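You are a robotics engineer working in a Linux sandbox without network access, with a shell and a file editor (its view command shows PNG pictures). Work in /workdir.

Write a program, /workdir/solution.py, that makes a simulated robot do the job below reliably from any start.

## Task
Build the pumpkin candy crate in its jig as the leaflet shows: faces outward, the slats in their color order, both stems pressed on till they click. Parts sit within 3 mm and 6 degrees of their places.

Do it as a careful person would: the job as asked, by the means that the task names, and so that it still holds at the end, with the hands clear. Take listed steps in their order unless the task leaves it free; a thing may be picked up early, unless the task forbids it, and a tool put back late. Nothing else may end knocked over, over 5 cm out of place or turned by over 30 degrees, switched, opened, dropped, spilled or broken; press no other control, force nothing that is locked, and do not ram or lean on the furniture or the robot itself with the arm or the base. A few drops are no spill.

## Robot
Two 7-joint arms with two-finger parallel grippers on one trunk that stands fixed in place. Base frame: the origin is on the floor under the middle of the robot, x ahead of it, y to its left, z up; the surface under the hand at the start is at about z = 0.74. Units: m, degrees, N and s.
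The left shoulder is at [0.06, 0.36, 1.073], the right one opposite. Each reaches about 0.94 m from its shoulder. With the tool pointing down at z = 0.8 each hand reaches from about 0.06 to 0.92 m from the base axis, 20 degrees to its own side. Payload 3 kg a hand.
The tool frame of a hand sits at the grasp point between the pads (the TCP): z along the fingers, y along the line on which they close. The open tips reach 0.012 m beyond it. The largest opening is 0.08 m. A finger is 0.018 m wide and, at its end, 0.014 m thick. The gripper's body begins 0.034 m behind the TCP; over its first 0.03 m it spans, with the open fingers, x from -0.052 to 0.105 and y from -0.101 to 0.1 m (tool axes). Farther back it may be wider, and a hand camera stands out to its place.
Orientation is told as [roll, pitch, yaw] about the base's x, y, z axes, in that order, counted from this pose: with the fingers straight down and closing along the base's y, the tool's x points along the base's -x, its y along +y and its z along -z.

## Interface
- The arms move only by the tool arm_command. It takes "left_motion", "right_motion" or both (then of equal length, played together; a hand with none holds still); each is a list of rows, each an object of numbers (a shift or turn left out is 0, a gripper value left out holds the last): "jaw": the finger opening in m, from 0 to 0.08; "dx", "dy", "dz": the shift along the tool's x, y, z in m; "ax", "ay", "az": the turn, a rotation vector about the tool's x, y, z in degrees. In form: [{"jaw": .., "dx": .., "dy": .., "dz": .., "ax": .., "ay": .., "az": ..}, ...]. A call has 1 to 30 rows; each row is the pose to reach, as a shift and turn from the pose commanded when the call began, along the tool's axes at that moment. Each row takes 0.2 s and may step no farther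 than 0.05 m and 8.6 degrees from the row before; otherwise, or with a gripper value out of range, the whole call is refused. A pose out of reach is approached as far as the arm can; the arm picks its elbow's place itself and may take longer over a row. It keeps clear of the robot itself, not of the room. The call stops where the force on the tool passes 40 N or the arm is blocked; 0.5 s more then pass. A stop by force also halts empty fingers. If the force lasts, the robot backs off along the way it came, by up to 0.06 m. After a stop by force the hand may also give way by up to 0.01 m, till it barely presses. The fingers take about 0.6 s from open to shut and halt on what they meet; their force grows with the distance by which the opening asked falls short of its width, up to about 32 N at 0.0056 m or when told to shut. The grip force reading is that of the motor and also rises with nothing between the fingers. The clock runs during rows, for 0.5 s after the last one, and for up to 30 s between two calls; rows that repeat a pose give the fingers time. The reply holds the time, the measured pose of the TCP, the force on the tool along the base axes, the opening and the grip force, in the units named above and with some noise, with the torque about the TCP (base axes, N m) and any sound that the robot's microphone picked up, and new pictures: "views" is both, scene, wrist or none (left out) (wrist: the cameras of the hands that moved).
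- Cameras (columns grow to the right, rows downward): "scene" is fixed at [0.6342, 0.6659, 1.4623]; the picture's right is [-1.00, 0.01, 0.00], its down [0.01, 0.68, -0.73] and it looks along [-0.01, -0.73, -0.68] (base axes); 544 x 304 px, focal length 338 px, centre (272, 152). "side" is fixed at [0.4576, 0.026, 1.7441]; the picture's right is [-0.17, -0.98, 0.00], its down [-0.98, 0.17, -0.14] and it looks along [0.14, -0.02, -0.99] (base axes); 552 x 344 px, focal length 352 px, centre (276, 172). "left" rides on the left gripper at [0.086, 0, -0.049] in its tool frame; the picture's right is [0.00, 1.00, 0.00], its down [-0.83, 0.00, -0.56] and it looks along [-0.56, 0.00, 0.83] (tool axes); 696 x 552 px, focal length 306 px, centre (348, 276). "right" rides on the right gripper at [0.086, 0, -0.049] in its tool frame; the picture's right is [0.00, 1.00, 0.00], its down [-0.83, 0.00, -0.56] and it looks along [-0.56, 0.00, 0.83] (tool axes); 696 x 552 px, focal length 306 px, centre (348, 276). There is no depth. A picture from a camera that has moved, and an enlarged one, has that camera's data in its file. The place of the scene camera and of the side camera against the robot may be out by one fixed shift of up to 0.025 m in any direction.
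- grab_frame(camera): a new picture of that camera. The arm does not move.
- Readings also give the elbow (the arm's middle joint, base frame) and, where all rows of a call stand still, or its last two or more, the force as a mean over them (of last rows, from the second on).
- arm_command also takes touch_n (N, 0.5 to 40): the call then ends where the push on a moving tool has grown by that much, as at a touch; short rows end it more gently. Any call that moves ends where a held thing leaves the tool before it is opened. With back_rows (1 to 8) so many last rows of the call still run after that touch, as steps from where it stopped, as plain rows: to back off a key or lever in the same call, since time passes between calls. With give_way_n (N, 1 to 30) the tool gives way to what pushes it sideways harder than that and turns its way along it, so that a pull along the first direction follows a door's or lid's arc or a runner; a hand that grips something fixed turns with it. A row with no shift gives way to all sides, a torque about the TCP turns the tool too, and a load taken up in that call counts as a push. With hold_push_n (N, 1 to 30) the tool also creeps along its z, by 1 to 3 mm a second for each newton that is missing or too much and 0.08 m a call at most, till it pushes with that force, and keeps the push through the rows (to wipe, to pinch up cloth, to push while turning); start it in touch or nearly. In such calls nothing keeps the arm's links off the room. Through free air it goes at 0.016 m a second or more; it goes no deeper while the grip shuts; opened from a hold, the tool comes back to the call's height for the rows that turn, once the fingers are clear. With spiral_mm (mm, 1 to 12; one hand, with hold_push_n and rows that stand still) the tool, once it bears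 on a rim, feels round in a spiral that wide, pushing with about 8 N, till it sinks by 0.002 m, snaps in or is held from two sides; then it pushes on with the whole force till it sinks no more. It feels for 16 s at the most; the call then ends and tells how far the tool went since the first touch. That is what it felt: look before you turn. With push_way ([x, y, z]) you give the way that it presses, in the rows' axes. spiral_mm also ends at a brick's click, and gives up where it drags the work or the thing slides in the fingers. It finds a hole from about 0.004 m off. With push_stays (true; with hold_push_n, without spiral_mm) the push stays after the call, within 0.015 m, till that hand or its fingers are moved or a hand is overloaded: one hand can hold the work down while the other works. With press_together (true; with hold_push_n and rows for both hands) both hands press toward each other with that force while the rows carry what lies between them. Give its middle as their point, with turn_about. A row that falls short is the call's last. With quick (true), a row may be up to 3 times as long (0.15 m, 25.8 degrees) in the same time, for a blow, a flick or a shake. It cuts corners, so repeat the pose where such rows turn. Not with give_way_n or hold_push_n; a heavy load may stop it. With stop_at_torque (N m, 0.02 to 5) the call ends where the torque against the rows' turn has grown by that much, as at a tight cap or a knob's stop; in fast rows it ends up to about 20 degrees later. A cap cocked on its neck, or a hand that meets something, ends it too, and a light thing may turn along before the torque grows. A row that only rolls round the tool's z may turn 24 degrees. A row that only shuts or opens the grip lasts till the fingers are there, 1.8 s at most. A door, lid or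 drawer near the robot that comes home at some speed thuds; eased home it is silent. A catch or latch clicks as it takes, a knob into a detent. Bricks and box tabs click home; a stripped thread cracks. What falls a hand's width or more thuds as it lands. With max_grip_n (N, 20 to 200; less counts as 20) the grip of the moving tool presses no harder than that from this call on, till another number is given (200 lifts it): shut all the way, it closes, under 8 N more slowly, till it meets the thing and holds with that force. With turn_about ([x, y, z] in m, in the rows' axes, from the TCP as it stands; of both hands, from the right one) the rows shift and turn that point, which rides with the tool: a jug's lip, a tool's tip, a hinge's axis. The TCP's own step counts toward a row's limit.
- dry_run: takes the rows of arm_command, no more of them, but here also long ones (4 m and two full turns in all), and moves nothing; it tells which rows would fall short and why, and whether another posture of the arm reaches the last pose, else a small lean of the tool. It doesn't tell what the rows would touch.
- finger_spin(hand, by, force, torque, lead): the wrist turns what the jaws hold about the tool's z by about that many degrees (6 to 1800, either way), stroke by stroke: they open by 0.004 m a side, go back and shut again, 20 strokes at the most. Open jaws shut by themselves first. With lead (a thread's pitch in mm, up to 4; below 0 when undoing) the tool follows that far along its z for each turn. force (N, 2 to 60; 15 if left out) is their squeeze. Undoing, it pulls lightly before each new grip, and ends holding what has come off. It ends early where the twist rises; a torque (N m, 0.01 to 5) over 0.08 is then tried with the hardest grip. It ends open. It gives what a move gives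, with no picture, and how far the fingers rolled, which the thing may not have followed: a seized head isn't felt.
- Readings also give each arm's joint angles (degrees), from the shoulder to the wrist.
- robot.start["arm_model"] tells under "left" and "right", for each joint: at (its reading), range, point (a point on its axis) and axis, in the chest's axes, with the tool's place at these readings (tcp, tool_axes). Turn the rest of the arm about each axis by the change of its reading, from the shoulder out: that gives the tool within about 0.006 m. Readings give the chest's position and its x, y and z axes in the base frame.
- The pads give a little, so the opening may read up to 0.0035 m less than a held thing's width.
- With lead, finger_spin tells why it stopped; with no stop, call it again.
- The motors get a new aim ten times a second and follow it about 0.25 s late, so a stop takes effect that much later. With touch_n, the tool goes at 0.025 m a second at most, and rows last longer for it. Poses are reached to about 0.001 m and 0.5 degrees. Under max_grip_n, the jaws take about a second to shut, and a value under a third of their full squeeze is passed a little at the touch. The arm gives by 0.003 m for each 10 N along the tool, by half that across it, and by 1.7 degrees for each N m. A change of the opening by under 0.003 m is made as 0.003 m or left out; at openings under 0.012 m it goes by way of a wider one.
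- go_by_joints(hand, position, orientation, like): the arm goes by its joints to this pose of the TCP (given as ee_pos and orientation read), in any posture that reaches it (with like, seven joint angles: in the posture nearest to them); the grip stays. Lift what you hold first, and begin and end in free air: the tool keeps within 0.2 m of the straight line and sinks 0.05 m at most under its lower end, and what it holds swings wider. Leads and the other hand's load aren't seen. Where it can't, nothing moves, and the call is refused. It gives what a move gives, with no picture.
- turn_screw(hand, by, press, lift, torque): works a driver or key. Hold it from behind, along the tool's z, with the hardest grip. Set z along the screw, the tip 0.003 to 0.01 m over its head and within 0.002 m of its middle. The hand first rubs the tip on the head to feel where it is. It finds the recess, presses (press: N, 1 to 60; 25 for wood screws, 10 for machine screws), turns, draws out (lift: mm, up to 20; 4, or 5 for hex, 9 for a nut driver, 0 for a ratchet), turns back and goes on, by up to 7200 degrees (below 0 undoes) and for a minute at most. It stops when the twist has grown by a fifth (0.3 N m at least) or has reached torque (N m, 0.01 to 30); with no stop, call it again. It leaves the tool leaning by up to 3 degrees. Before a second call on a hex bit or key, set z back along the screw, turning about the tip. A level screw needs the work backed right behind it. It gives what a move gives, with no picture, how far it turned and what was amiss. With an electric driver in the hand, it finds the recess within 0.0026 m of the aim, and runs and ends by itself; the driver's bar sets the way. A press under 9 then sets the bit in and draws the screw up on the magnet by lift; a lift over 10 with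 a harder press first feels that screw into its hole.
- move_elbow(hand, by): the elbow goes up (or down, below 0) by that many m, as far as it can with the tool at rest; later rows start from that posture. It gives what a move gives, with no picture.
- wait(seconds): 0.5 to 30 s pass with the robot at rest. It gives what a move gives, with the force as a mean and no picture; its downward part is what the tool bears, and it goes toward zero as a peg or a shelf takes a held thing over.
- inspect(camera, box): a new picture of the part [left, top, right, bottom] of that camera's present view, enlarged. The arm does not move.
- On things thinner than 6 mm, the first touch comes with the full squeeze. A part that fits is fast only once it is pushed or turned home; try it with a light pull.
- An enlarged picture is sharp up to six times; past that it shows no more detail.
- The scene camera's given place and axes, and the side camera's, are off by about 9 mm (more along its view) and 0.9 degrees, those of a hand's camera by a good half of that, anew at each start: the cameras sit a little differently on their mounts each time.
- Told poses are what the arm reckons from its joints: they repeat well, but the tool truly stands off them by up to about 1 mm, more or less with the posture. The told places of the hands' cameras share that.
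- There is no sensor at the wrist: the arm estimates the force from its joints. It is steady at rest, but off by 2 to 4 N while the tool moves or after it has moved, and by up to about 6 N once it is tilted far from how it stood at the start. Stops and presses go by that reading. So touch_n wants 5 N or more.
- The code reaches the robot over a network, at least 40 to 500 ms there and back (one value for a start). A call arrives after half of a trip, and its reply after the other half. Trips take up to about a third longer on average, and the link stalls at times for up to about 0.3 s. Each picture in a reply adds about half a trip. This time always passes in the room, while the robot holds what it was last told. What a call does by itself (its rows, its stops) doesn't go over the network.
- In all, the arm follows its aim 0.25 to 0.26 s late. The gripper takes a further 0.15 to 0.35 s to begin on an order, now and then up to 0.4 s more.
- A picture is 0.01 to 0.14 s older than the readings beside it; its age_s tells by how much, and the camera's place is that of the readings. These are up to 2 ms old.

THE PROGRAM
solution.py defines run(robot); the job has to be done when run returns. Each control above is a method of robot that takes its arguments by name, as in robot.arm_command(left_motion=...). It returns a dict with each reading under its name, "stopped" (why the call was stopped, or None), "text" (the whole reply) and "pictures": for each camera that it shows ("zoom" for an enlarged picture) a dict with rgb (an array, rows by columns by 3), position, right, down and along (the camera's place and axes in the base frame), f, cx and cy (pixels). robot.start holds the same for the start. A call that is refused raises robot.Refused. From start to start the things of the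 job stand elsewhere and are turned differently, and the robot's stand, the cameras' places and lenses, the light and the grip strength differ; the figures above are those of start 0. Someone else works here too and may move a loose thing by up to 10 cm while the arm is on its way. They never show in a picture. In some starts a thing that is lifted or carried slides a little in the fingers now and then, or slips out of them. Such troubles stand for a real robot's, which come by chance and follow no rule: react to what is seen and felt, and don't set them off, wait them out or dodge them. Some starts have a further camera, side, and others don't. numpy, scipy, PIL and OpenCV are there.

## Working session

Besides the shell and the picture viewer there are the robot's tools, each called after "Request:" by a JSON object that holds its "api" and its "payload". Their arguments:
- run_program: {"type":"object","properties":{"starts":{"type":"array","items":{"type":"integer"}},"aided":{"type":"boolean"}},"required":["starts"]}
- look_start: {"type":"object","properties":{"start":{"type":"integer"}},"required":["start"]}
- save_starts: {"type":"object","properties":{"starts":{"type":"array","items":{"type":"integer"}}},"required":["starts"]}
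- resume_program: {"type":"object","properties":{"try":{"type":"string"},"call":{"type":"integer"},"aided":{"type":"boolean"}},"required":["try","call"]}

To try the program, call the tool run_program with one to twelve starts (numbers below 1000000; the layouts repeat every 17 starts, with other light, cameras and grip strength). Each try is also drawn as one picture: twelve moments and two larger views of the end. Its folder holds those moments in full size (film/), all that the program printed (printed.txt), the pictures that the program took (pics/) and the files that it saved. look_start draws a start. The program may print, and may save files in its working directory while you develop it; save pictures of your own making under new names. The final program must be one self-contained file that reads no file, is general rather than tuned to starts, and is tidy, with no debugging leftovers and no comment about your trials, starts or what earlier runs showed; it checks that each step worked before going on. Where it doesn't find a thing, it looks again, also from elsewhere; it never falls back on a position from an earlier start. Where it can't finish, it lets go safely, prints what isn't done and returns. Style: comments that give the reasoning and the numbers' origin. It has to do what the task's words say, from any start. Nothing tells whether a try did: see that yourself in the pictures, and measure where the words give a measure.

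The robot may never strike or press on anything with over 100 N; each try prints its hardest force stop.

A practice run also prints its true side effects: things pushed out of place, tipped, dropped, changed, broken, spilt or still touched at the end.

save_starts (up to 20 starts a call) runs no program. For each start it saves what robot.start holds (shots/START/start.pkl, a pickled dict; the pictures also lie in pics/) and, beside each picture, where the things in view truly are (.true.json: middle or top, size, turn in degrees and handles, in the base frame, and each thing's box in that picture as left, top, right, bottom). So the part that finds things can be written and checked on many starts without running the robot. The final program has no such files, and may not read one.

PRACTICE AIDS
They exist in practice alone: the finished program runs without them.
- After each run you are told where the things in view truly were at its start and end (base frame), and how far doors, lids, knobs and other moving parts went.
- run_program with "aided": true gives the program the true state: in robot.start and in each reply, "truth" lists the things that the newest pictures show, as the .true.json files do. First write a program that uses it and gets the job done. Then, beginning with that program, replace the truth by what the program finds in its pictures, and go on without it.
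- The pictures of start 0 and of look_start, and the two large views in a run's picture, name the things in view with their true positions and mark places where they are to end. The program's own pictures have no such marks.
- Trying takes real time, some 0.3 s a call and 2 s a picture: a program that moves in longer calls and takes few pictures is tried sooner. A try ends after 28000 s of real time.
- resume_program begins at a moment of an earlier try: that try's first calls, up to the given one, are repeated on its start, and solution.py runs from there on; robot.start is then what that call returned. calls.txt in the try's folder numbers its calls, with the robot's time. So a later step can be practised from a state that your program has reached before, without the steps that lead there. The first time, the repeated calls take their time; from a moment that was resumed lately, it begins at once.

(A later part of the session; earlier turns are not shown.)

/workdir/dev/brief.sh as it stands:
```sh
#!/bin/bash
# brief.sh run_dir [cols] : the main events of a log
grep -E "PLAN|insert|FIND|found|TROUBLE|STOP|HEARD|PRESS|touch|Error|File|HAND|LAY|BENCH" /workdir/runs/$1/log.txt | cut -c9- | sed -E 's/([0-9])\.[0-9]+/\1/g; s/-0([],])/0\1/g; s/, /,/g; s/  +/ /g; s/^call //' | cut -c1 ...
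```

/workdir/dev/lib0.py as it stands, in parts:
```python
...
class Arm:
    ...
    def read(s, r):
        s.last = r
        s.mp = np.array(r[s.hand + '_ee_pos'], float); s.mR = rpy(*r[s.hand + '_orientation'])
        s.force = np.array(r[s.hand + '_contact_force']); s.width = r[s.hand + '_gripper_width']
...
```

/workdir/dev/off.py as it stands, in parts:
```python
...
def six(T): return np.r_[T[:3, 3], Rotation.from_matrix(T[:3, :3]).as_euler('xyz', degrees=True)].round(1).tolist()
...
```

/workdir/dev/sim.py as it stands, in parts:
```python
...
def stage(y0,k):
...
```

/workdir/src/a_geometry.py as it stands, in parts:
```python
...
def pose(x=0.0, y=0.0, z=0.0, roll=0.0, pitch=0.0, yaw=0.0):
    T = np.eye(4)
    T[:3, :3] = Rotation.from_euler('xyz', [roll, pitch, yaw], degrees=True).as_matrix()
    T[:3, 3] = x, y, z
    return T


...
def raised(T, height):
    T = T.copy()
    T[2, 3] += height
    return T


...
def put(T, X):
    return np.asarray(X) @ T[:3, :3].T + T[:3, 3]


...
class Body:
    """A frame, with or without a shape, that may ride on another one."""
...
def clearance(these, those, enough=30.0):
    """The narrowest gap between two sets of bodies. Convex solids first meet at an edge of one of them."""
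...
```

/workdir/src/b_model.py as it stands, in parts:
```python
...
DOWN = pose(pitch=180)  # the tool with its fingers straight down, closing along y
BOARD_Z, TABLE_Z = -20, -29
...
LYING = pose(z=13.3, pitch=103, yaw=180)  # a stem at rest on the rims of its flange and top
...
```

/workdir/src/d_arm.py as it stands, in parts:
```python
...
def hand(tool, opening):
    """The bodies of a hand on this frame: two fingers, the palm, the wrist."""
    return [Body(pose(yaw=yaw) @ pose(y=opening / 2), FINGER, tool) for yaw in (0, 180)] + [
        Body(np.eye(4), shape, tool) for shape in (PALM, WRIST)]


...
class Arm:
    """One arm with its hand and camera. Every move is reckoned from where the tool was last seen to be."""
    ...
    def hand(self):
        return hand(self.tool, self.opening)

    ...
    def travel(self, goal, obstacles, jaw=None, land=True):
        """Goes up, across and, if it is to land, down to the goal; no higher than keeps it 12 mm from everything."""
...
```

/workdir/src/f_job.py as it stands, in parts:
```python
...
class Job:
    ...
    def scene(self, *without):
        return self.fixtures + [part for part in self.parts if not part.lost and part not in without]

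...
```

Request:
{"api": "run_program", "payload": {"starts": [48,50,51,52,54,55,57,58], "aided": true}}

```text
start 48: the program ran to its end; ended at 1432 s after 779 calls; force stops 0; side effects: none; picture: runs/028_start48/film.png
truly, at the start (base frame, m): pumpkin end middle [0.766, -0.23, 0.815], turned 90.0 degrees; crate divider middle [0.606, -0.23, 0.794], turned -90.0 degrees; pumpkin end middle [0.766, -0.315, 0.815], turned -90.0 degrees; crate divider middle [0.606, -0.315, 0.794], turned -90.0 degrees; black crate slat middle [0.66, 0.195, 0.765], turned -90.0 degrees; black crate slat middle [0.786, 0.195, 0.765], turned -90.0 degrees; green crate slat middle [0.576, 0.195, 0.765], turned -90.0 degrees; green crate slat middle [0.702, 0.195, 0.765], turned -90.0 degrees; purple crate slat middle [0.618, 0.195, 0.765], turned -90.0 degrees; purple crate slat middle [0.744, 0.195, 0.765], turned -90.0 degrees; dowel handle middle [0.595, -0.04, 0.765], turned -90.0 degrees; pumpkin stem middle [0.596, 0.082, 0.772], turned -90.0 degrees; pumpkin stem middle [0.673, -0.367, 0.76], turned 11.0 degrees; crate assembly board middle [0.701, -0.04, 0.753], turned -90.0 degrees; pumpkin lid middle [0.786, -0.465, 0.777], turned -90.0 degrees
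truly, at the end (base frame, m): pumpkin end middle [0.752, 0.043, 0.817], turned 90.0 degrees; crate divider middle [0.751, -0.015, 0.796], turned -90.0 degrees; pumpkin end middle [0.751, -0.121, 0.817], turned -90.0 degrees; crate divider middle [0.751, -0.063, 0.796], turned -90.0 degrees; black crate slat middle [0.8, -0.039, 0.782], turned -90.0 degrees; black crate slat middle [0.704, -0.039, 0.782], turned -90.0 degrees; green crate slat middle [0.8, -0.039, 0.808], turned -90.0 degrees; green crate slat middle [0.704, -0.039, 0.808], turned -90.0 degrees; purple crate slat middle [0.8, -0.039, 0.834], turned -90.0 degrees; purple crate slat middle [0.704, -0.039, 0.834], turned -90.0 degrees; dowel handle middle [0.752, -0.038, 0.873], turned -90.0 degrees; pumpkin stem middle [0.752, 0.047, 0.89], turned -88.0 degrees; pumpkin stem middle [0.751, -0.125, 0.89], turned -48.0 degrees
placed 13 calls 779 cpu 306 drops 4 + 0 gave up 0 |

start 50: the program ran to its end; ended at 2577 s after 1226 calls; force stops 1, the hardest at 70 N; side effects: none; picture: runs/028_start50/film.png
truly, at the start (base frame, m): pumpkin end middle [0.766, -0.13, 0.815], turned 90.0 degrees; crate divider middle [0.606, -0.13, 0.794], turned -90.0 degrees; pumpkin end middle [0.766, -0.215, 0.815], turned -90.0 degrees; crate divider middle [0.606, -0.215, 0.794], turned -90.0 degrees; black crate slat middle [0.66, 0.295, 0.765], turned -90.0 degrees; black crate slat middle [0.786, 0.295, 0.765], turned -90.0 degrees; green crate slat middle [0.576, 0.295, 0.765], turned -90.0 degrees; green crate slat middle [0.702, 0.295, 0.765], turned -90.0 degrees; purple crate slat middle [0.618, 0.295, 0.765], turned -90.0 degrees; purple crate slat middle [0.744, 0.295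, 0.765], turned -90.0 degrees; dowel handle middle [0.595, 0.06, 0.765], turned -90.0 degrees; pumpkin stem middle [0.596, 0.182, 0.772], turned -90.0 degrees; pumpkin stem middle [0.832, -0.079, 0.76], turned -174.0 degrees; pumpkin lid middle [0.786, -0.365, 0.777], turned -90.0 degrees; plywood bat middle [0.858, -0.365, 0.776], turned -90.0 degrees; hopper tube middle [0.928, -0.365, 0.81], turned -90.0 degrees
truly, at the end (base frame, m): pumpkin end middle [0.751, 0.143, 0.817], turned 90.0 degrees; crate divider middle [0.751, 0.037, 0.796], turned -90.0 degrees; pumpkin end middle [0.752, -0.022, 0.817], turned -90.0 degrees; crate divider middle [0.752, 0.085, 0.796], turned 90.0 degrees; black crate slat middle [0.799, 0.061, 0.782], turned -90.0 degrees; black crate slat middle [0.703, 0.061, 0.782], turned -90.0 degrees; green crate slat middle [0.703, 0.061, 0.808], turned -90.0 degrees; green crate slat middle [0.8, 0.061, 0.808], turned -90.0 degrees; purple crate slat middle [0.703, 0.061, 0.834], turned -90.0 degrees; purple crate slat middle [0.799, 0.06, 0.834], turned -90.0 degrees; dowel handle middle [0.668, 0.076, 0.755], turned -90.0 degrees; pumpkin stem middle [0.595, 0.183, 0.772], turned -100.0 degrees; pumpkin stem middle [0.82, -0.072, 0.76], turned 162.0 degrees; crate floor middle [0.751, 0.061, 0.759], turned -90.0 degrees; crate assembly board middle [0.701, 0.06, 0.753], turned -90.0 degrees; folded orange t-shirt middle [0.706, 0.546, 0.771], turned -89.0 degrees
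placed 11 calls 1226 cpu 776 drops 4 + 1 gave up 1 |  at it |   STOP stopped in row 3 (left hand): the fo |1220 the left arm was stopped in row 3 (left |1220 the dowel could not be put in place

start 51: the program ran to its end; ended at 1938 s after 1011 calls; force stops 0; side effects: none; picture: runs/028_start51/film.png
truly, at the start (base frame, m): pumpkin end middle [0.766, -0.18, 0.815], turned 90.0 degrees; crate divider middle [0.606, -0.18, 0.794], turned -90.0 degrees; pumpkin end middle [0.766, -0.265, 0.815], turned -90.0 degrees; crate divider middle [0.606, -0.265, 0.794], turned -90.0 degrees; black crate slat middle [0.66, 0.245, 0.765], turned -90.0 degrees; black crate slat middle [0.786, 0.245, 0.765], turned -90.0 degrees; green crate slat middle [0.576, 0.245, 0.765], turned -90.0 degrees; green crate slat middle [0.702, 0.245, 0.765], turned -90.0 degrees; purple crate slat middle [0.618, 0.245, 0.765], turned -90.0 degrees; purple crate slat middle [0.744, 0.245, 0.765], turned -90.0 degrees; dowel handle middle [0.595, 0.01, 0.765], turned -90.0 degrees; pumpkin stem middle [0.596, 0.132, 0.772], turned -90.0 degrees; pumpkin stem middle [0.631, -0.102, 0.76], turned 105.0 degrees; crate floor middle [0.751, 0.01, 0.759], turned -90.0 degrees; crate assembly board middle [0.701, 0.01, 0.753], turned -90.0 degrees; folded orange t-shirt middle [0.706, 0.495, 0.771], turned -89.0 degrees
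truly, at the end (base frame, m): pumpkin end middle [0.751, 0.092, 0.817], turned 90.0 degrees; crate divider middle [0.751, 0.035, 0.796], turned -90.0 degrees; pumpkin end middle [0.752, -0.071, 0.817], turned -90.0 degrees; crate divider middle [0.751, -0.013, 0.796], turned -90.0 degrees; black crate slat middle [0.703, 0.01, 0.782], turned -90.0 degrees; black crate slat middle [0.799, 0.011, 0.782], turned -90.0 degrees; green crate slat middle [0.703, 0.01, 0.808], turned -90.0 degrees; green crate slat middle [0.799, 0.011, 0.808], turned -90.0 degrees; purple crate slat middle [0.703, 0.01, 0.834], turned -90.0 degrees; purple crate slat middle [0.799, 0.011, 0.834], turned -90.0 degrees; dowel handle middle [0.751, 0.01, 0.873], turned -90.0 degrees; pumpkin stem middle [0.751, 0.097, 0.89], turned -89.0 degrees; pumpkin stem middle [0.752, -0.076, 0.89], turned 17.0 degrees
placed 13 calls 1011 cpu 361 drops 5 + 1 gave up 0 |

start 52: the program ran to its end; ended at 3173 s after 1721 calls; force stops 0; side effects: none; picture: runs/028_start52/film.png
truly, at the start (base frame, m): pumpkin end middle [0.766, -0.18, 0.815], turned 90.0 degrees; crate divider middle [0.606, -0.18, 0.794], turned -90.0 degrees; pumpkin end middle [0.766, -0.265, 0.815], turned -90.0 degrees; crate divider middle [0.606, -0.265, 0.794], turned -90.0 degrees; black crate slat middle [0.66, 0.245, 0.765], turned -90.0 degrees; black crate slat middle [0.786, 0.245, 0.765], turned -90.0 degrees; green crate slat middle [0.576, 0.245, 0.765], turned -90.0 degrees; green crate slat middle [0.702, 0.245, 0.765], turned -90.0 degrees; purple crate slat middle [0.618, 0.245, 0.765], turned -90.0 degrees; purple crate slat middle [0.744, 0.245, 0.765], turned -90.0 degrees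; dowel handle middle [0.595, 0.01, 0.765], turned -90.0 degrees; pumpkin stem middle [0.596, 0.132, 0.772], turned -90.0 degrees; pumpkin stem middle [0.919, -0.128, 0.751], turned -172.0 degrees; folded orange t-shirt middle [0.706, 0.496, 0.771], turned -89.0 degrees; folded orange t-shirt middle [0.716, 0.5, 0.75], turned -91.0 degrees
truly, at the end (base frame, m): pumpkin end middle [0.751, 0.093, 0.817], turned 90.0 degrees; crate divider middle [0.751, 0.035, 0.796], turned 90.0 degrees; pumpkin end middle [0.751, -0.071, 0.817], turned -91.0 degrees; crate divider middle [0.751, -0.013, 0.796], turned -90.0 degrees; black crate slat middle [0.703, 0.01, 0.782], turned -90.0 degrees; black crate slat middle [0.799, 0.01, 0.782], turned 90.0 degrees; green crate slat middle [0.703, 0.011, 0.808], turned -90.0 degrees; green crate slat middle [0.799, 0.011, 0.808], turned -90.0 degrees; purple crate slat middle [0.703, 0.011, 0.834], turned -90.0 degrees; purple crate slat middle [0.799, 0.011, 0.834], turned -90.0 degrees; dowel handle middle [0.624, -0.064, 0.755], turned -95.0 degrees; pumpkin stem middle [0.751, 0.097, 0.89], turned -90.0 degrees; pumpkin stem middle [0.751, -0.076, 0.89], turned -91.0 degrees
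placed 13 calls 1721 cpu 632 drops 5 + 1 gave up 1 | can get at it |1448 no hand can get at it |1466 no hand can get at it |1466 the dowel could not be put in place |1474 it is not where it was

start 54: the program ran to its end; ended at 3001 s after 1836 calls; force stops 0; side effects: none; picture: runs/028_start54/film.png
truly, at the start (base frame, m): pumpkin end middle [0.766, -0.18, 0.815], turned 90.0 degrees; crate divider middle [0.606, -0.18, 0.794], turned -90.0 degrees; pumpkin end middle [0.766, -0.265, 0.815], turned -90.0 degrees; crate divider middle [0.606, -0.265, 0.794], turned -90.0 degrees; black crate slat middle [0.66, 0.245, 0.765], turned -90.0 degrees; black crate slat middle [0.786, 0.245, 0.765], turned -90.0 degrees; green crate slat middle [0.576, 0.245, 0.765], turned -90.0 degrees; green crate slat middle [0.702, 0.245, 0.765], turned -90.0 degrees; purple crate slat middle [0.618, 0.245, 0.765], turned -90.0 degrees; purple crate slat middle [0.744, 0.245, 0.765], turned -90.0 degrees; dowel handle middle [0.595, 0.01, 0.765], turned -90.0 degrees; pumpkin stem middle [0.66, -0.048, 0.76], turned 100.0 degrees; pumpkin stem middle [0.596, -0.112, 0.772], turned -90.0 degrees; pumpkin lid middle [0.786, -0.415, 0.777], turned -90.0 degrees; crate assembly board middle [0.701, 0.01, 0.753], turned -90.0 degrees; plywood bat middle [0.858, -0.415, 0.776], turned -90.0 degrees
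truly, at the end (base frame, m): pumpkin end middle [0.751, 0.092, 0.817], turned 90.0 degrees; crate divider middle [0.751, 0.034, 0.796], turned -90.0 degrees; pumpkin end middle [0.752, -0.071, 0.817], turned -90.0 degrees; crate divider middle [0.751, -0.014, 0.796], turned -90.0 degrees; black crate slat middle [0.704, 0.011, 0.782], turned -90.0 degrees; black crate slat middle [0.8, 0.011, 0.782], turned 90.0 degrees; green crate slat middle [0.704, 0.01, 0.808], turned -90.0 degrees; green crate slat middle [0.8, 0.011, 0.808], turned -90.0 degrees; purple crate slat middle [0.703, 0.01, 0.834], turned -90.0 degrees; purple crate slat middle [0.8, 0.011, 0.834], turned -90.0 degrees; dowel handle middle [0.751, 0.01, 0.873], turned -90.0 degrees; pumpkin stem middle [0.752, -0.076, 0.89], turned -173.0 degrees; pumpkin stem middle [0.751, 0.097, 0.89], turned -75.0 degrees
placed 13 calls 1836 cpu 806 drops 7 + 0 gave up 0 | 1777 it is nowhere to be seen

start 55: the program ran to its end; ended at 1572 s after 1072 calls; force stops 0; side effects: none; picture: runs/028_start55/film.png
truly, at the start (base frame, m): pumpkin end middle [0.766, -0.13, 0.815], turned 90.0 degrees; crate divider middle [0.606, -0.13, 0.794], turned -90.0 degrees; pumpkin end middle [0.766, -0.215, 0.815], turned -90.0 degrees; crate divider middle [0.606, -0.215, 0.794], turned -90.0 degrees; black crate slat middle [0.66, 0.295, 0.765], turned -90.0 degrees; black crate slat middle [0.786, 0.295, 0.765], turned -90.0 degrees; green crate slat middle [0.576, 0.295, 0.765], turned -90.0 degrees; green crate slat middle [0.702, 0.295, 0.765], turned -90.0 degrees; purple crate slat middle [0.618, 0.295, 0.765], turned -90.0 degrees; purple crate slat middle [0.744, 0.295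, 0.765], turned -90.0 degrees; dowel handle middle [0.595, 0.06, 0.765], turned -90.0 degrees; pumpkin stem middle [0.563, 0.182, 0.76], turned 170.0 degrees; pumpkin stem middle [0.757, -0.081, 0.76], turned 3.0 degrees; crate floor middle [0.751, 0.06, 0.759], turned -90.0 degrees; crate assembly board middle [0.701, 0.06, 0.753], turned -90.0 degrees; folded orange t-shirt middle [0.706, 0.546, 0.771], turned -89.0 degrees
truly, at the end (base frame, m): pumpkin end middle [0.752, 0.143, 0.817], turned 90.0 degrees; crate divider middle [0.752, 0.037, 0.796], turned -90.0 degrees; pumpkin end middle [0.752, -0.021, 0.817], turned -90.0 degrees; crate divider middle [0.751, 0.085, 0.796], turned -90.0 degrees; black crate slat middle [0.703, 0.061, 0.782], turned -90.0 degrees; black crate slat middle [0.8, 0.062, 0.782], turned -90.0 degrees; green crate slat middle [0.703, 0.062, 0.808], turned -90.0 degrees; green crate slat middle [0.8, 0.061, 0.808], turned -90.0 degrees; purple crate slat middle [0.704, 0.06, 0.834], turned -90.0 degrees; purple crate slat middle [0.799, 0.061, 0.834], turned -90.0 degrees; dowel handle middle [0.752, 0.061, 0.873], turned -90.0 degrees; pumpkin stem middle [0.752, 0.148, 0.89], turned 75.0 degrees; pumpkin stem middle [0.752, -0.025, 0.89], turned 76.0 degrees
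placed 13 calls 1072 cpu 363 drops 2 + 0 gave up 0 | 804 it is not where it was

start 57: the program ran to its end; ended at 1368 s after 727 calls; force stops 0; side effects: none; picture: runs/028_start57/film.png
truly, at the start (base frame, m): pumpkin end middle [0.766, -0.13, 0.815], turned 90.0 degrees; crate divider middle [0.606, -0.13, 0.794], turned -90.0 degrees; pumpkin end middle [0.766, -0.215, 0.815], turned -90.0 degrees; crate divider middle [0.606, -0.215, 0.794], turned -90.0 degrees; black crate slat middle [0.66, 0.295, 0.765], turned -90.0 degrees; black crate slat middle [0.786, 0.295, 0.765], turned -90.0 degrees; green crate slat middle [0.576, 0.295, 0.765], turned -90.0 degrees; green crate slat middle [0.702, 0.295, 0.765], turned -90.0 degrees; purple crate slat middle [0.618, 0.295, 0.765], turned -90.0 degrees; purple crate slat middle [0.744, 0.295, 0.765], turned -90.0 degrees; dowel handle middle [0.595, 0.06, 0.765], turned -90.0 degrees; pumpkin stem middle [0.596, 0.182, 0.772], turned -90.0 degrees; pumpkin stem middle [0.733, -0.287, 0.751], turned -87.0 degrees
truly, at the end (base frame, m): pumpkin end middle [0.751, 0.142, 0.817], turned 90.0 degrees; crate divider middle [0.751, 0.084, 0.796], turned -90.0 degrees; pumpkin end middle [0.751, -0.022, 0.817], turned -90.0 degrees; crate divider middle [0.751, 0.036, 0.796], turned -90.0 degrees; black crate slat middle [0.703, 0.06, 0.782], turned -90.0 degrees; black crate slat middle [0.799, 0.061, 0.782], turned -90.0 degrees; green crate slat middle [0.799, 0.061, 0.808], turned -90.0 degrees; green crate slat middle [0.703, 0.06, 0.808], turned -90.0 degrees; purple crate slat middle [0.703, 0.06, 0.834], turned -90.0 degrees; purple crate slat middle [0.799, 0.06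, 0.834], turned -90.0 degrees; dowel handle middle [0.751, 0.06, 0.873], turned -90.0 degrees; pumpkin stem middle [0.751, 0.147, 0.89], turned -89.0 degrees; pumpkin stem middle [0.751, -0.026, 0.89], turned 16.0 degrees
placed 13 calls 727 cpu 294 drops 1 + 0 gave up 0 | 273 the fingers did not close on it |297 the fingers did not close on it

start 58: the program ran to its end; ended at 1576 s after 829 calls; force stops 0; side effects: none; picture: runs/028_start58/film.png
truly, at the start (base frame, m): pumpkin end middle [0.766, -0.28, 0.815], turned 90.0 degrees; crate divider middle [0.606, -0.28, 0.794], turned -90.0 degrees; pumpkin end middle [0.766, -0.365, 0.815], turned -90.0 degrees; crate divider middle [0.606, -0.365, 0.794], turned -90.0 degrees; black crate slat middle [0.66, 0.145, 0.765], turned -90.0 degrees; black crate slat middle [0.786, 0.145, 0.765], turned -90.0 degrees; green crate slat middle [0.576, 0.145, 0.765], turned -90.0 degrees; green crate slat middle [0.702, 0.145, 0.765], turned -90.0 degrees; purple crate slat middle [0.618, 0.145, 0.765], turned -90.0 degrees; purple crate slat middle [0.744, 0.145, 0.765], turned -90.0 degrees; dowel handle middle [0.595, -0.09, 0.765], turned -90.0 degrees; pumpkin stem middle [0.596, 0.032, 0.772], turned -90.0 degrees; pumpkin stem middle [0.52, -0.316, 0.751], turned 176.0 degrees; crate assembly board middle [0.701, -0.09, 0.753], turned -90.0 degrees; crate floor middle [0.751, -0.09, 0.759], turned -90.0 degrees; folded orange t-shirt middle [0.706, 0.396, 0.771], turned -89.0 degrees
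truly, at the end (base frame, m): pumpkin end middle [0.751, -0.007, 0.817], turned 90.0 degrees; crate divider middle [0.751, -0.065, 0.796], turned -90.0 degrees; pumpkin end middle [0.751, -0.171, 0.817], turned -90.0 degrees; crate divider middle [0.751, -0.113, 0.796], turned -90.0 degrees; black crate slat middle [0.799, -0.089, 0.782], turned -90.0 degrees; black crate slat middle [0.703, -0.089, 0.782], turned -90.0 degrees; green crate slat middle [0.799, -0.088, 0.808], turned -90.0 degrees; green crate slat middle [0.704, -0.09, 0.808], turned -90.0 degrees; purple crate slat middle [0.8, -0.089, 0.834], turned -90.0 degrees; purple crate slat middle [0.704, -0.089, 0.834], turned -90.0 degrees; dowel handle middle [0.752, -0.088, 0.873], turned -90.0 degrees; pumpkin stem middle [0.751, -0.175, 0.89], turned -105.0 degrees; pumpkin stem middle [0.752, -0.002, 0.89], turned 136.0 degrees
placed 13 calls 829 cpu 285 drops 3 + 1 gave up 0 | 318 it has slid too far in the fingers
```

```bash
cd /workdir; dev/brief.sh 028_start50 200 | awk '/PLAN dowel/,0' | grep -v "found centre" | head -50
```

```text
780 PLAN dowel left cost 2 drop 0 w 12 grip [0,0,1,0,0,180] from [-156,0,-3,0,0,-90] to [0,0,105,0,0,-89] slack 184 54
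787 insert dowel left cost 0 drop 0 w 12 grip [0,0,1,0,0,180] from [-151,-1,22,0,1,-94] to [0,0,105,0,0,-89] slack 182 54
 HEARD thud
790 BENCH DROP dowel at [-37,0,131,0,0,89] 11 15
 BENCH truth [([-132,1,-13],-90,47)]
792 TROUBLE it slipped from the fingers
795 FIND dowel
 found [-131,0,-13,0,0,-90] axis [0. 0. 1.]
828 PLAN PUSH left [-130,99,-6,0,0,0] [0,-19,0]
 touch left [0 1 1]
831 FIND dowel
 found [-131,0,-12,0,0,-90] axis [0. 0. 1.]
848 PLAN PUSH left [-130,100,-5,0,0,0] [0,-19,0]
 touch left [ 0 1 0]
851 FIND dowel
 found [-130,0,-13,0,0,-90] axis [0. 0. 1.]
869 PLAN PUSH left [-130,100,-6,0,0,0] [0,-19,0]
873 FIND dowel
 found [-130,-11,-13,0,0,-90] axis [0. 0. 1.]
897 PLAN PUSH left [-127,85,0,20,14,4] [0,-69,0]
 touch left [-4 1 2. ]
900 FIND dowel
 found [-130,-11,-13,0,0,-90] axis [0. 0. 1.]
931 PLAN PUSH left [-130,-111,-6,0,0,0] [0,99,0]
 touch left [ 0 0 0]
935 FIND dowel
 found [-130,22,-13,0,0,89] axis [0. 0. 1.]
964 PLAN PUSH left [-129,125,-2,20,0,179] [0,-9,0]
969 FIND dowel
 found [-130,20,-13,0,0,-90] axis [0. 0. 1.]
989 PLAN PUSH left [-131,118,0,20,-14,-5] [0,-39,0]
 touch left [ 2 -0 1]
993 FIND dowel
 found [-130,20,-13,0,0,-90] axis [0. 0. 1.]
1009 TROUBLE no hand can get at it
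1011 FIND dowel
 found [-132,20,-13,0,0,-90] axis [0. 0. 1.]
1027 TROUBLE no hand can get at it
1029 FIND dowel
 found [-132,20,-13,0,0,-89] axis [ 0. -0. 1.]
1046 PLAN PUSH left [-132,123,-1,20,0,180] [0,-9,0]
1051 FIND dowel
 found [-132,18,-13,0,0,-90] axis [0. 0. 1.]
1068 PLAN PUSH left [-130,121,0,20,-14,174] [0,-9,0]
1073 FIND dowel
 found [-132,17,-13,0,0,-89] axis [ 0. -0. 1.]
1092 PLAN PUSH left [-132,120,-1,20,0,180] [0,-19,0]
 touch left [-0 5 5]
1096 FIND dowel
 found [-132,11,-13,0,0,90] axis [ 0. -0. 1.]
```

```bash
cd /workdir && dev/brief.sh 028_start52 200 | awk '/PLAN dowel/,0' | head -24; echo; dev/brief.sh 028_start57 170 | grep -B3 -A4 "did not close" | head -24
```

```text
1292 PLAN dowel left cost 3 drop 0 w 12 grip [0,0,1,0,-10,180] from [-156,0,-3,0,-10,-90] to [0,0,105,0,-10,-90] slack 174 48
1299 insert dowel left cost 0 drop 0 w 12 grip [0,0,1,0,-10,180] from [-156,0,22,0,-10,-90] to [0,0,105,0,-10,-90] slack 179 47
1301 BENCH DROP dowel at [-156,0,90,0,0,89] 3 15
 BENCH truth [([-116,-2,-13],-95,2)]
1303 TROUBLE it slipped from the fingers
1306 FIND dowel
 found [-116,-1,-13,0,0,85] axis [0. 0. 1.]
 found centre [-117. -2. -14.] truth [([-116,-2,-13],-95,2)]
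1323 PLAN PUSH left [-99,-2,-3,0,20,-180] [-9,0,0]
1328 FIND dowel
 found [-121,-1,-14,0,0,85] axis [0. 0. 1.]
 found centre [-122. -1. -14.] truth [([-122,-2,-13],-95,50)]
1354 PLAN PUSH left [-116,98,-4,0,-15,-4] [-6,-79,0]
1359 FIND dowel
 found [-126,-74,-13,0,0,-94] axis [-0. -0. 1.]
 found centre [-127. -75. -14.] truth [([-128,-75,-13],-95,45)]
1376 TROUBLE no hand can get at it
1378 FIND dowel
 found [-126,-74,-13,0,0,-94] axis [-0. -0. 1.]
 found centre [-127. -75. -14.] truth [([-128,-75,-13],-95,45)]
1394 TROUBLE no hand can get at it
1396 FIND dowel
 found [-126,-74,-13,0,0,-94] axis [-0. -0. 1.]
 found centre [-127. -75. -14.] truth [([-128,-75,-13],-95,45)]

 found centre [ 98. 94. -17.] truth [([97,94,-17],-90,90)]
266 PLAN green slat left cost 27 drop 0 w 26 grip [50,13,0,90,0,165] from [98,143,-4,0,-14,-90] to None slack 2 2
 touch left [ 0 -1 0]
273 TROUBLE the fingers did not close on it
276 FIND green slat
 found [97,93,-16,90,0,89] axis [ 1. -0. -0.]
 found centre [ 98. 94. -17.] truth [([97,94,-17],-90,90)]
290 PLAN green slat left cost 27 drop 0 w 26 grip [72,13,0,90,0,165] from [97,165,-3,0,-14,-90] to None slack 5 5
 touch left [ 0 -1 0]
297 TROUBLE the fingers did not close on it
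300 FIND green slat
 found [97,94,-16,90,0,89] axis [ 1. -0. 0.]
 found centre [ 98. 94. -17.] truth [([97,94,-17],-90,90)]
314 PLAN green slat left cost 28 drop 0 w 26 grip [50,13,0,-90,0,-15] from [97,143,-3,0,14,89] to None slack 3 3
```

```bash
cd /workdir && dev/brief.sh 028_start50 200 | awk '/^1096 FIND/,0' | grep -v "found centre"; tail -12 runs/028_start50/calls.txt; awk '/call 1200/,0' runs/028_start50/log.txt | tail -14 | cut -c1-260
```

```text
1096 FIND dowel
 found [-132,11,-13,0,0,90] axis [ 0. -0. 1.]
1113 PLAN PUSH left [-131,-88,-6,0,0,0] [0,9,0]
1117 FIND dowel
 found [-132,12,-13,0,0,90] axis [ 0. -0. 1.]
1134 PLAN PUSH left [-131,-86,-6,0,0,0] [0,9,0]
1138 FIND dowel
 found [-132,15,-13,0,0,90] axis [ 0. -0. 1.]
1154 PLAN PUSH right [-135,-78,1,-30,20,90] [0,9,0]
1158 FIND dowel
 found [-132,15,-13,0,0,-89] axis [ 0. -0. 1.]
1180 PLAN PUSH left [-154,16,-3,0,-20,0] [49,0,0]
1184 FIND dowel
 found [-81,15,-14,0,0,-90] axis [0. 0. 1.]
1199 TROUBLE no hand can get at it
1201 FIND dowel
 found [-83,15,-14,0,0,-90] axis [0. 0. 1.]
1218 PLAN PUSH left [-90,-83,-3,0,45,180] [0,9,0]
 STOP stopped in row 3 (left hand): the force on the tool passed its limit at 70 N (the readings are from after the stop); the
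1220 TROUBLE the left arm was stopped in row 3 (left hand): the force on the tool passed its limit at 70 N (the readings are from after the stop); the commanded pose is now the measured one
1220 TROUBLE the dowel could not be put in place
BENCH gives up on dowel [([-83,17,-13],-90,149)]
1224 PLAN stem left cost 1 drop 1 w 23 grip [0,0,21,0,0,0] from [-155,121,15,0,0,1] to [-17,97,135,0,-1,-3] slack 234 109
solution.py",line 1876,in run
solution.py",line 1723,in run
solution.py",line 1687,in build
solution.py",line 1863,in _bench_deliver
solution.py",line 1606,in deliver
solution.py",line 1570,in take_for_seat
solution.py",line 1761,in g
solution.py",line 1761,in g
solution.py",line 1427,in pick
solution.py",line 1407,in grasp
solution.py",line 1302,in confirm
solution.py",line 1299,in measure
solution.py",line 1762,in g
solution.py",line 1775,in <lambda>
solution.py",line 1749,in _show
solution.py",line 1754,in _dump
solution.py",line 1751,in _name
1215 2549.9 s arm_command
1216 2550.8 s arm_command
1217 2552.2 s go_by_joints
1218 2555.2 s dry_run
1219 2561.2 s arm_command
1220 2562.5 s arm_command
1221 2562.7 s grab_frame
1222 2567.9 s arm_command
1223 2569.6 s arm_command
1224 2571.9 s dry_run
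1225 2576.1 s arm_command
1226 2576.5 s inspect
```

View /workdir/runs/028_start50/film.png

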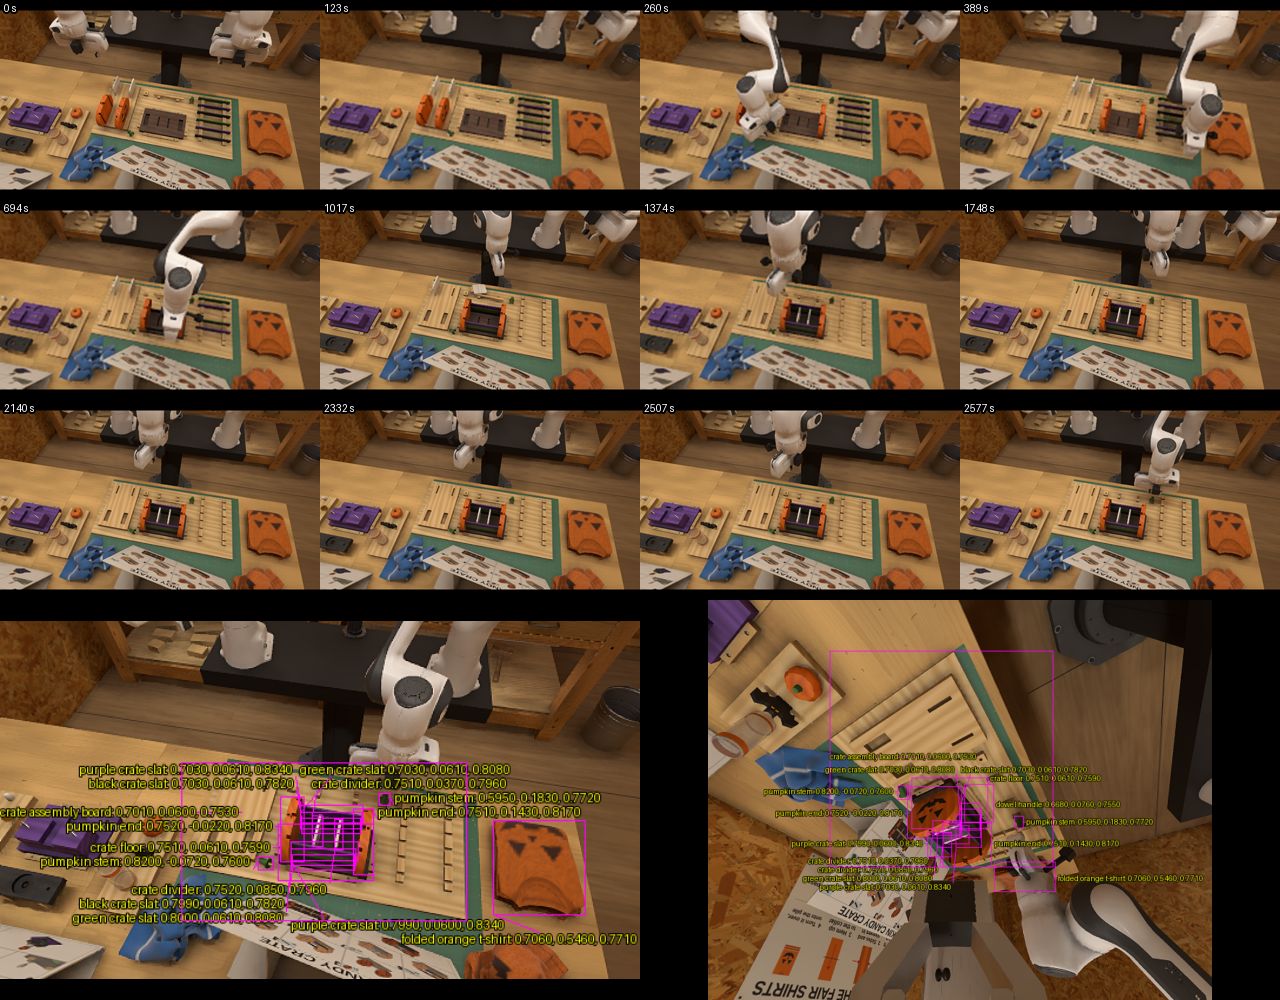

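```bash
cd /workdir && grep "call 1218" runs/028_start50/log.txt | cut -c1-200; grep "J 1217" runs/028_start50/log.txt; cat > /tmp/t70.py <<'EOF'
import sys; sys.argv=sys.argv[:1]
exec(open('/workdir/dev/sim.py').read())
j,part,seats=stage(60,10)
j.stems[1].T=pose(69,-132,BOARD_Z)@pose(10)@LYING
part.T=pose(-83,15,-14,yaw=-90)
T=pose(-90,-83,-3,0,45,180)@DOWN
names={id(v):k for k,v in globals().items() if isinstance(v,Shape)}
def f(a,poses,jaw=None,touch=None):
    print('rows',len(poses))
    for i,P in enumerate(poses):
        H=hand(Body(P),0)
        g=min((clearance([h],[b],60),names[id(h.shape)],names[id(b.shape)]) for h in H for b in j.scene())
        if i>len(poses)-9: print(i+1,six(P@DOWN),g)
Arm.follow=f
j.travel(j.left,raised(T,40),0)
f(j.left,[raised(T,d) for d in (40,30,20,10,0)])
print(T.round(2), put(T,(0,0,-207)))
EOF
python3 /tmp/t70.py
```

```text
[  773] call 1218 PLAN PUSH left [-90.1, -83.7, -3.5, -0.0, 45.0, 180.0] [0.0, 9.0, 0.0]
[  770]       J 1217 left [1, -18, -6, 126, 8, 68, -68] elbow [0.0389, 0.3689, 1.3993] at [0.5348, 0.3848, 1.1623] [0.3, -10.5, -59.9]
rows 24
17 [-119.8, 14.5, 155.9, 20.9, 29.6, -145.9] (60, 'FINGER', 'BOARD')
18 [-113.9, -5.0, 141.1, 18.3, 33.3, -151.6] (np.float64(55.20646882796398), 'FINGER', 'END')
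19 [-107.9, -24.5, 126.3, 15.0, 36.8, -157.8] (np.float64(43.964731848969095), 'FINGER', 'END')
20 [-101.9, -44.0, 111.5, 10.9, 40.0, -164.6] (np.float64(29.580029165202163), 'FINGER', 'END')
21 [-96.0, -63.5, 96.8, 5.9, 42.8, -172.0] (np.float64(15.041820319251713), 'FINGER', 'END')
22 [-90.0, -83.0, 82.0, 0.0, 45.0, 180.0] (np.float64(5.192796308265073), 'FINGER', 'END')
23 [-90.0, -83.0, 59.5, 0.0, 45.0, 180.0] (np.float64(0.5989790600721392), 'FINGER', 'END')
24 [-90.0, -83.0, 37.0, 0.0, 45.0, 180.0] (np.float64(2.61118312190564), 'FINGER', 'END')
rows 5
1 [-90.0, -83.0, 37.0, 0.0, 45.0, 180.0] (np.float64(2.6111831219180317), 'FINGER', 'END')
2 [-90.0, -83.0, 27.0, 0.0, 45.0, 180.0] (np.float64(4.909605267340368), 'FINGER', 'END')
3 [-90.0, -83.0, 17.0, 0.0, 45.0, 180.0] (np.float64(8.319456041353565), 'FINGER', 'END')
4 [-90.0, -83.0, 7.0, 0.0, 45.0, 180.0] (np.float64(4.70655166847488), 'FINGER', 'DOWEL')
5 [-90.0, -83.0, -3.0, 0.0, 45.0, 180.0] (np.float64(1.0814754519511283), 'FINGER', 'CLEATS')
[[  0.71  -0.     0.71 -90.  ]
 [ -0.    -1.    -0.   -83.  ]
 [  0.71   0.    -0.71  -3.  ]
 [  0.     0.     0.     1.  ]] [-236.37  -83.    143.37]
```

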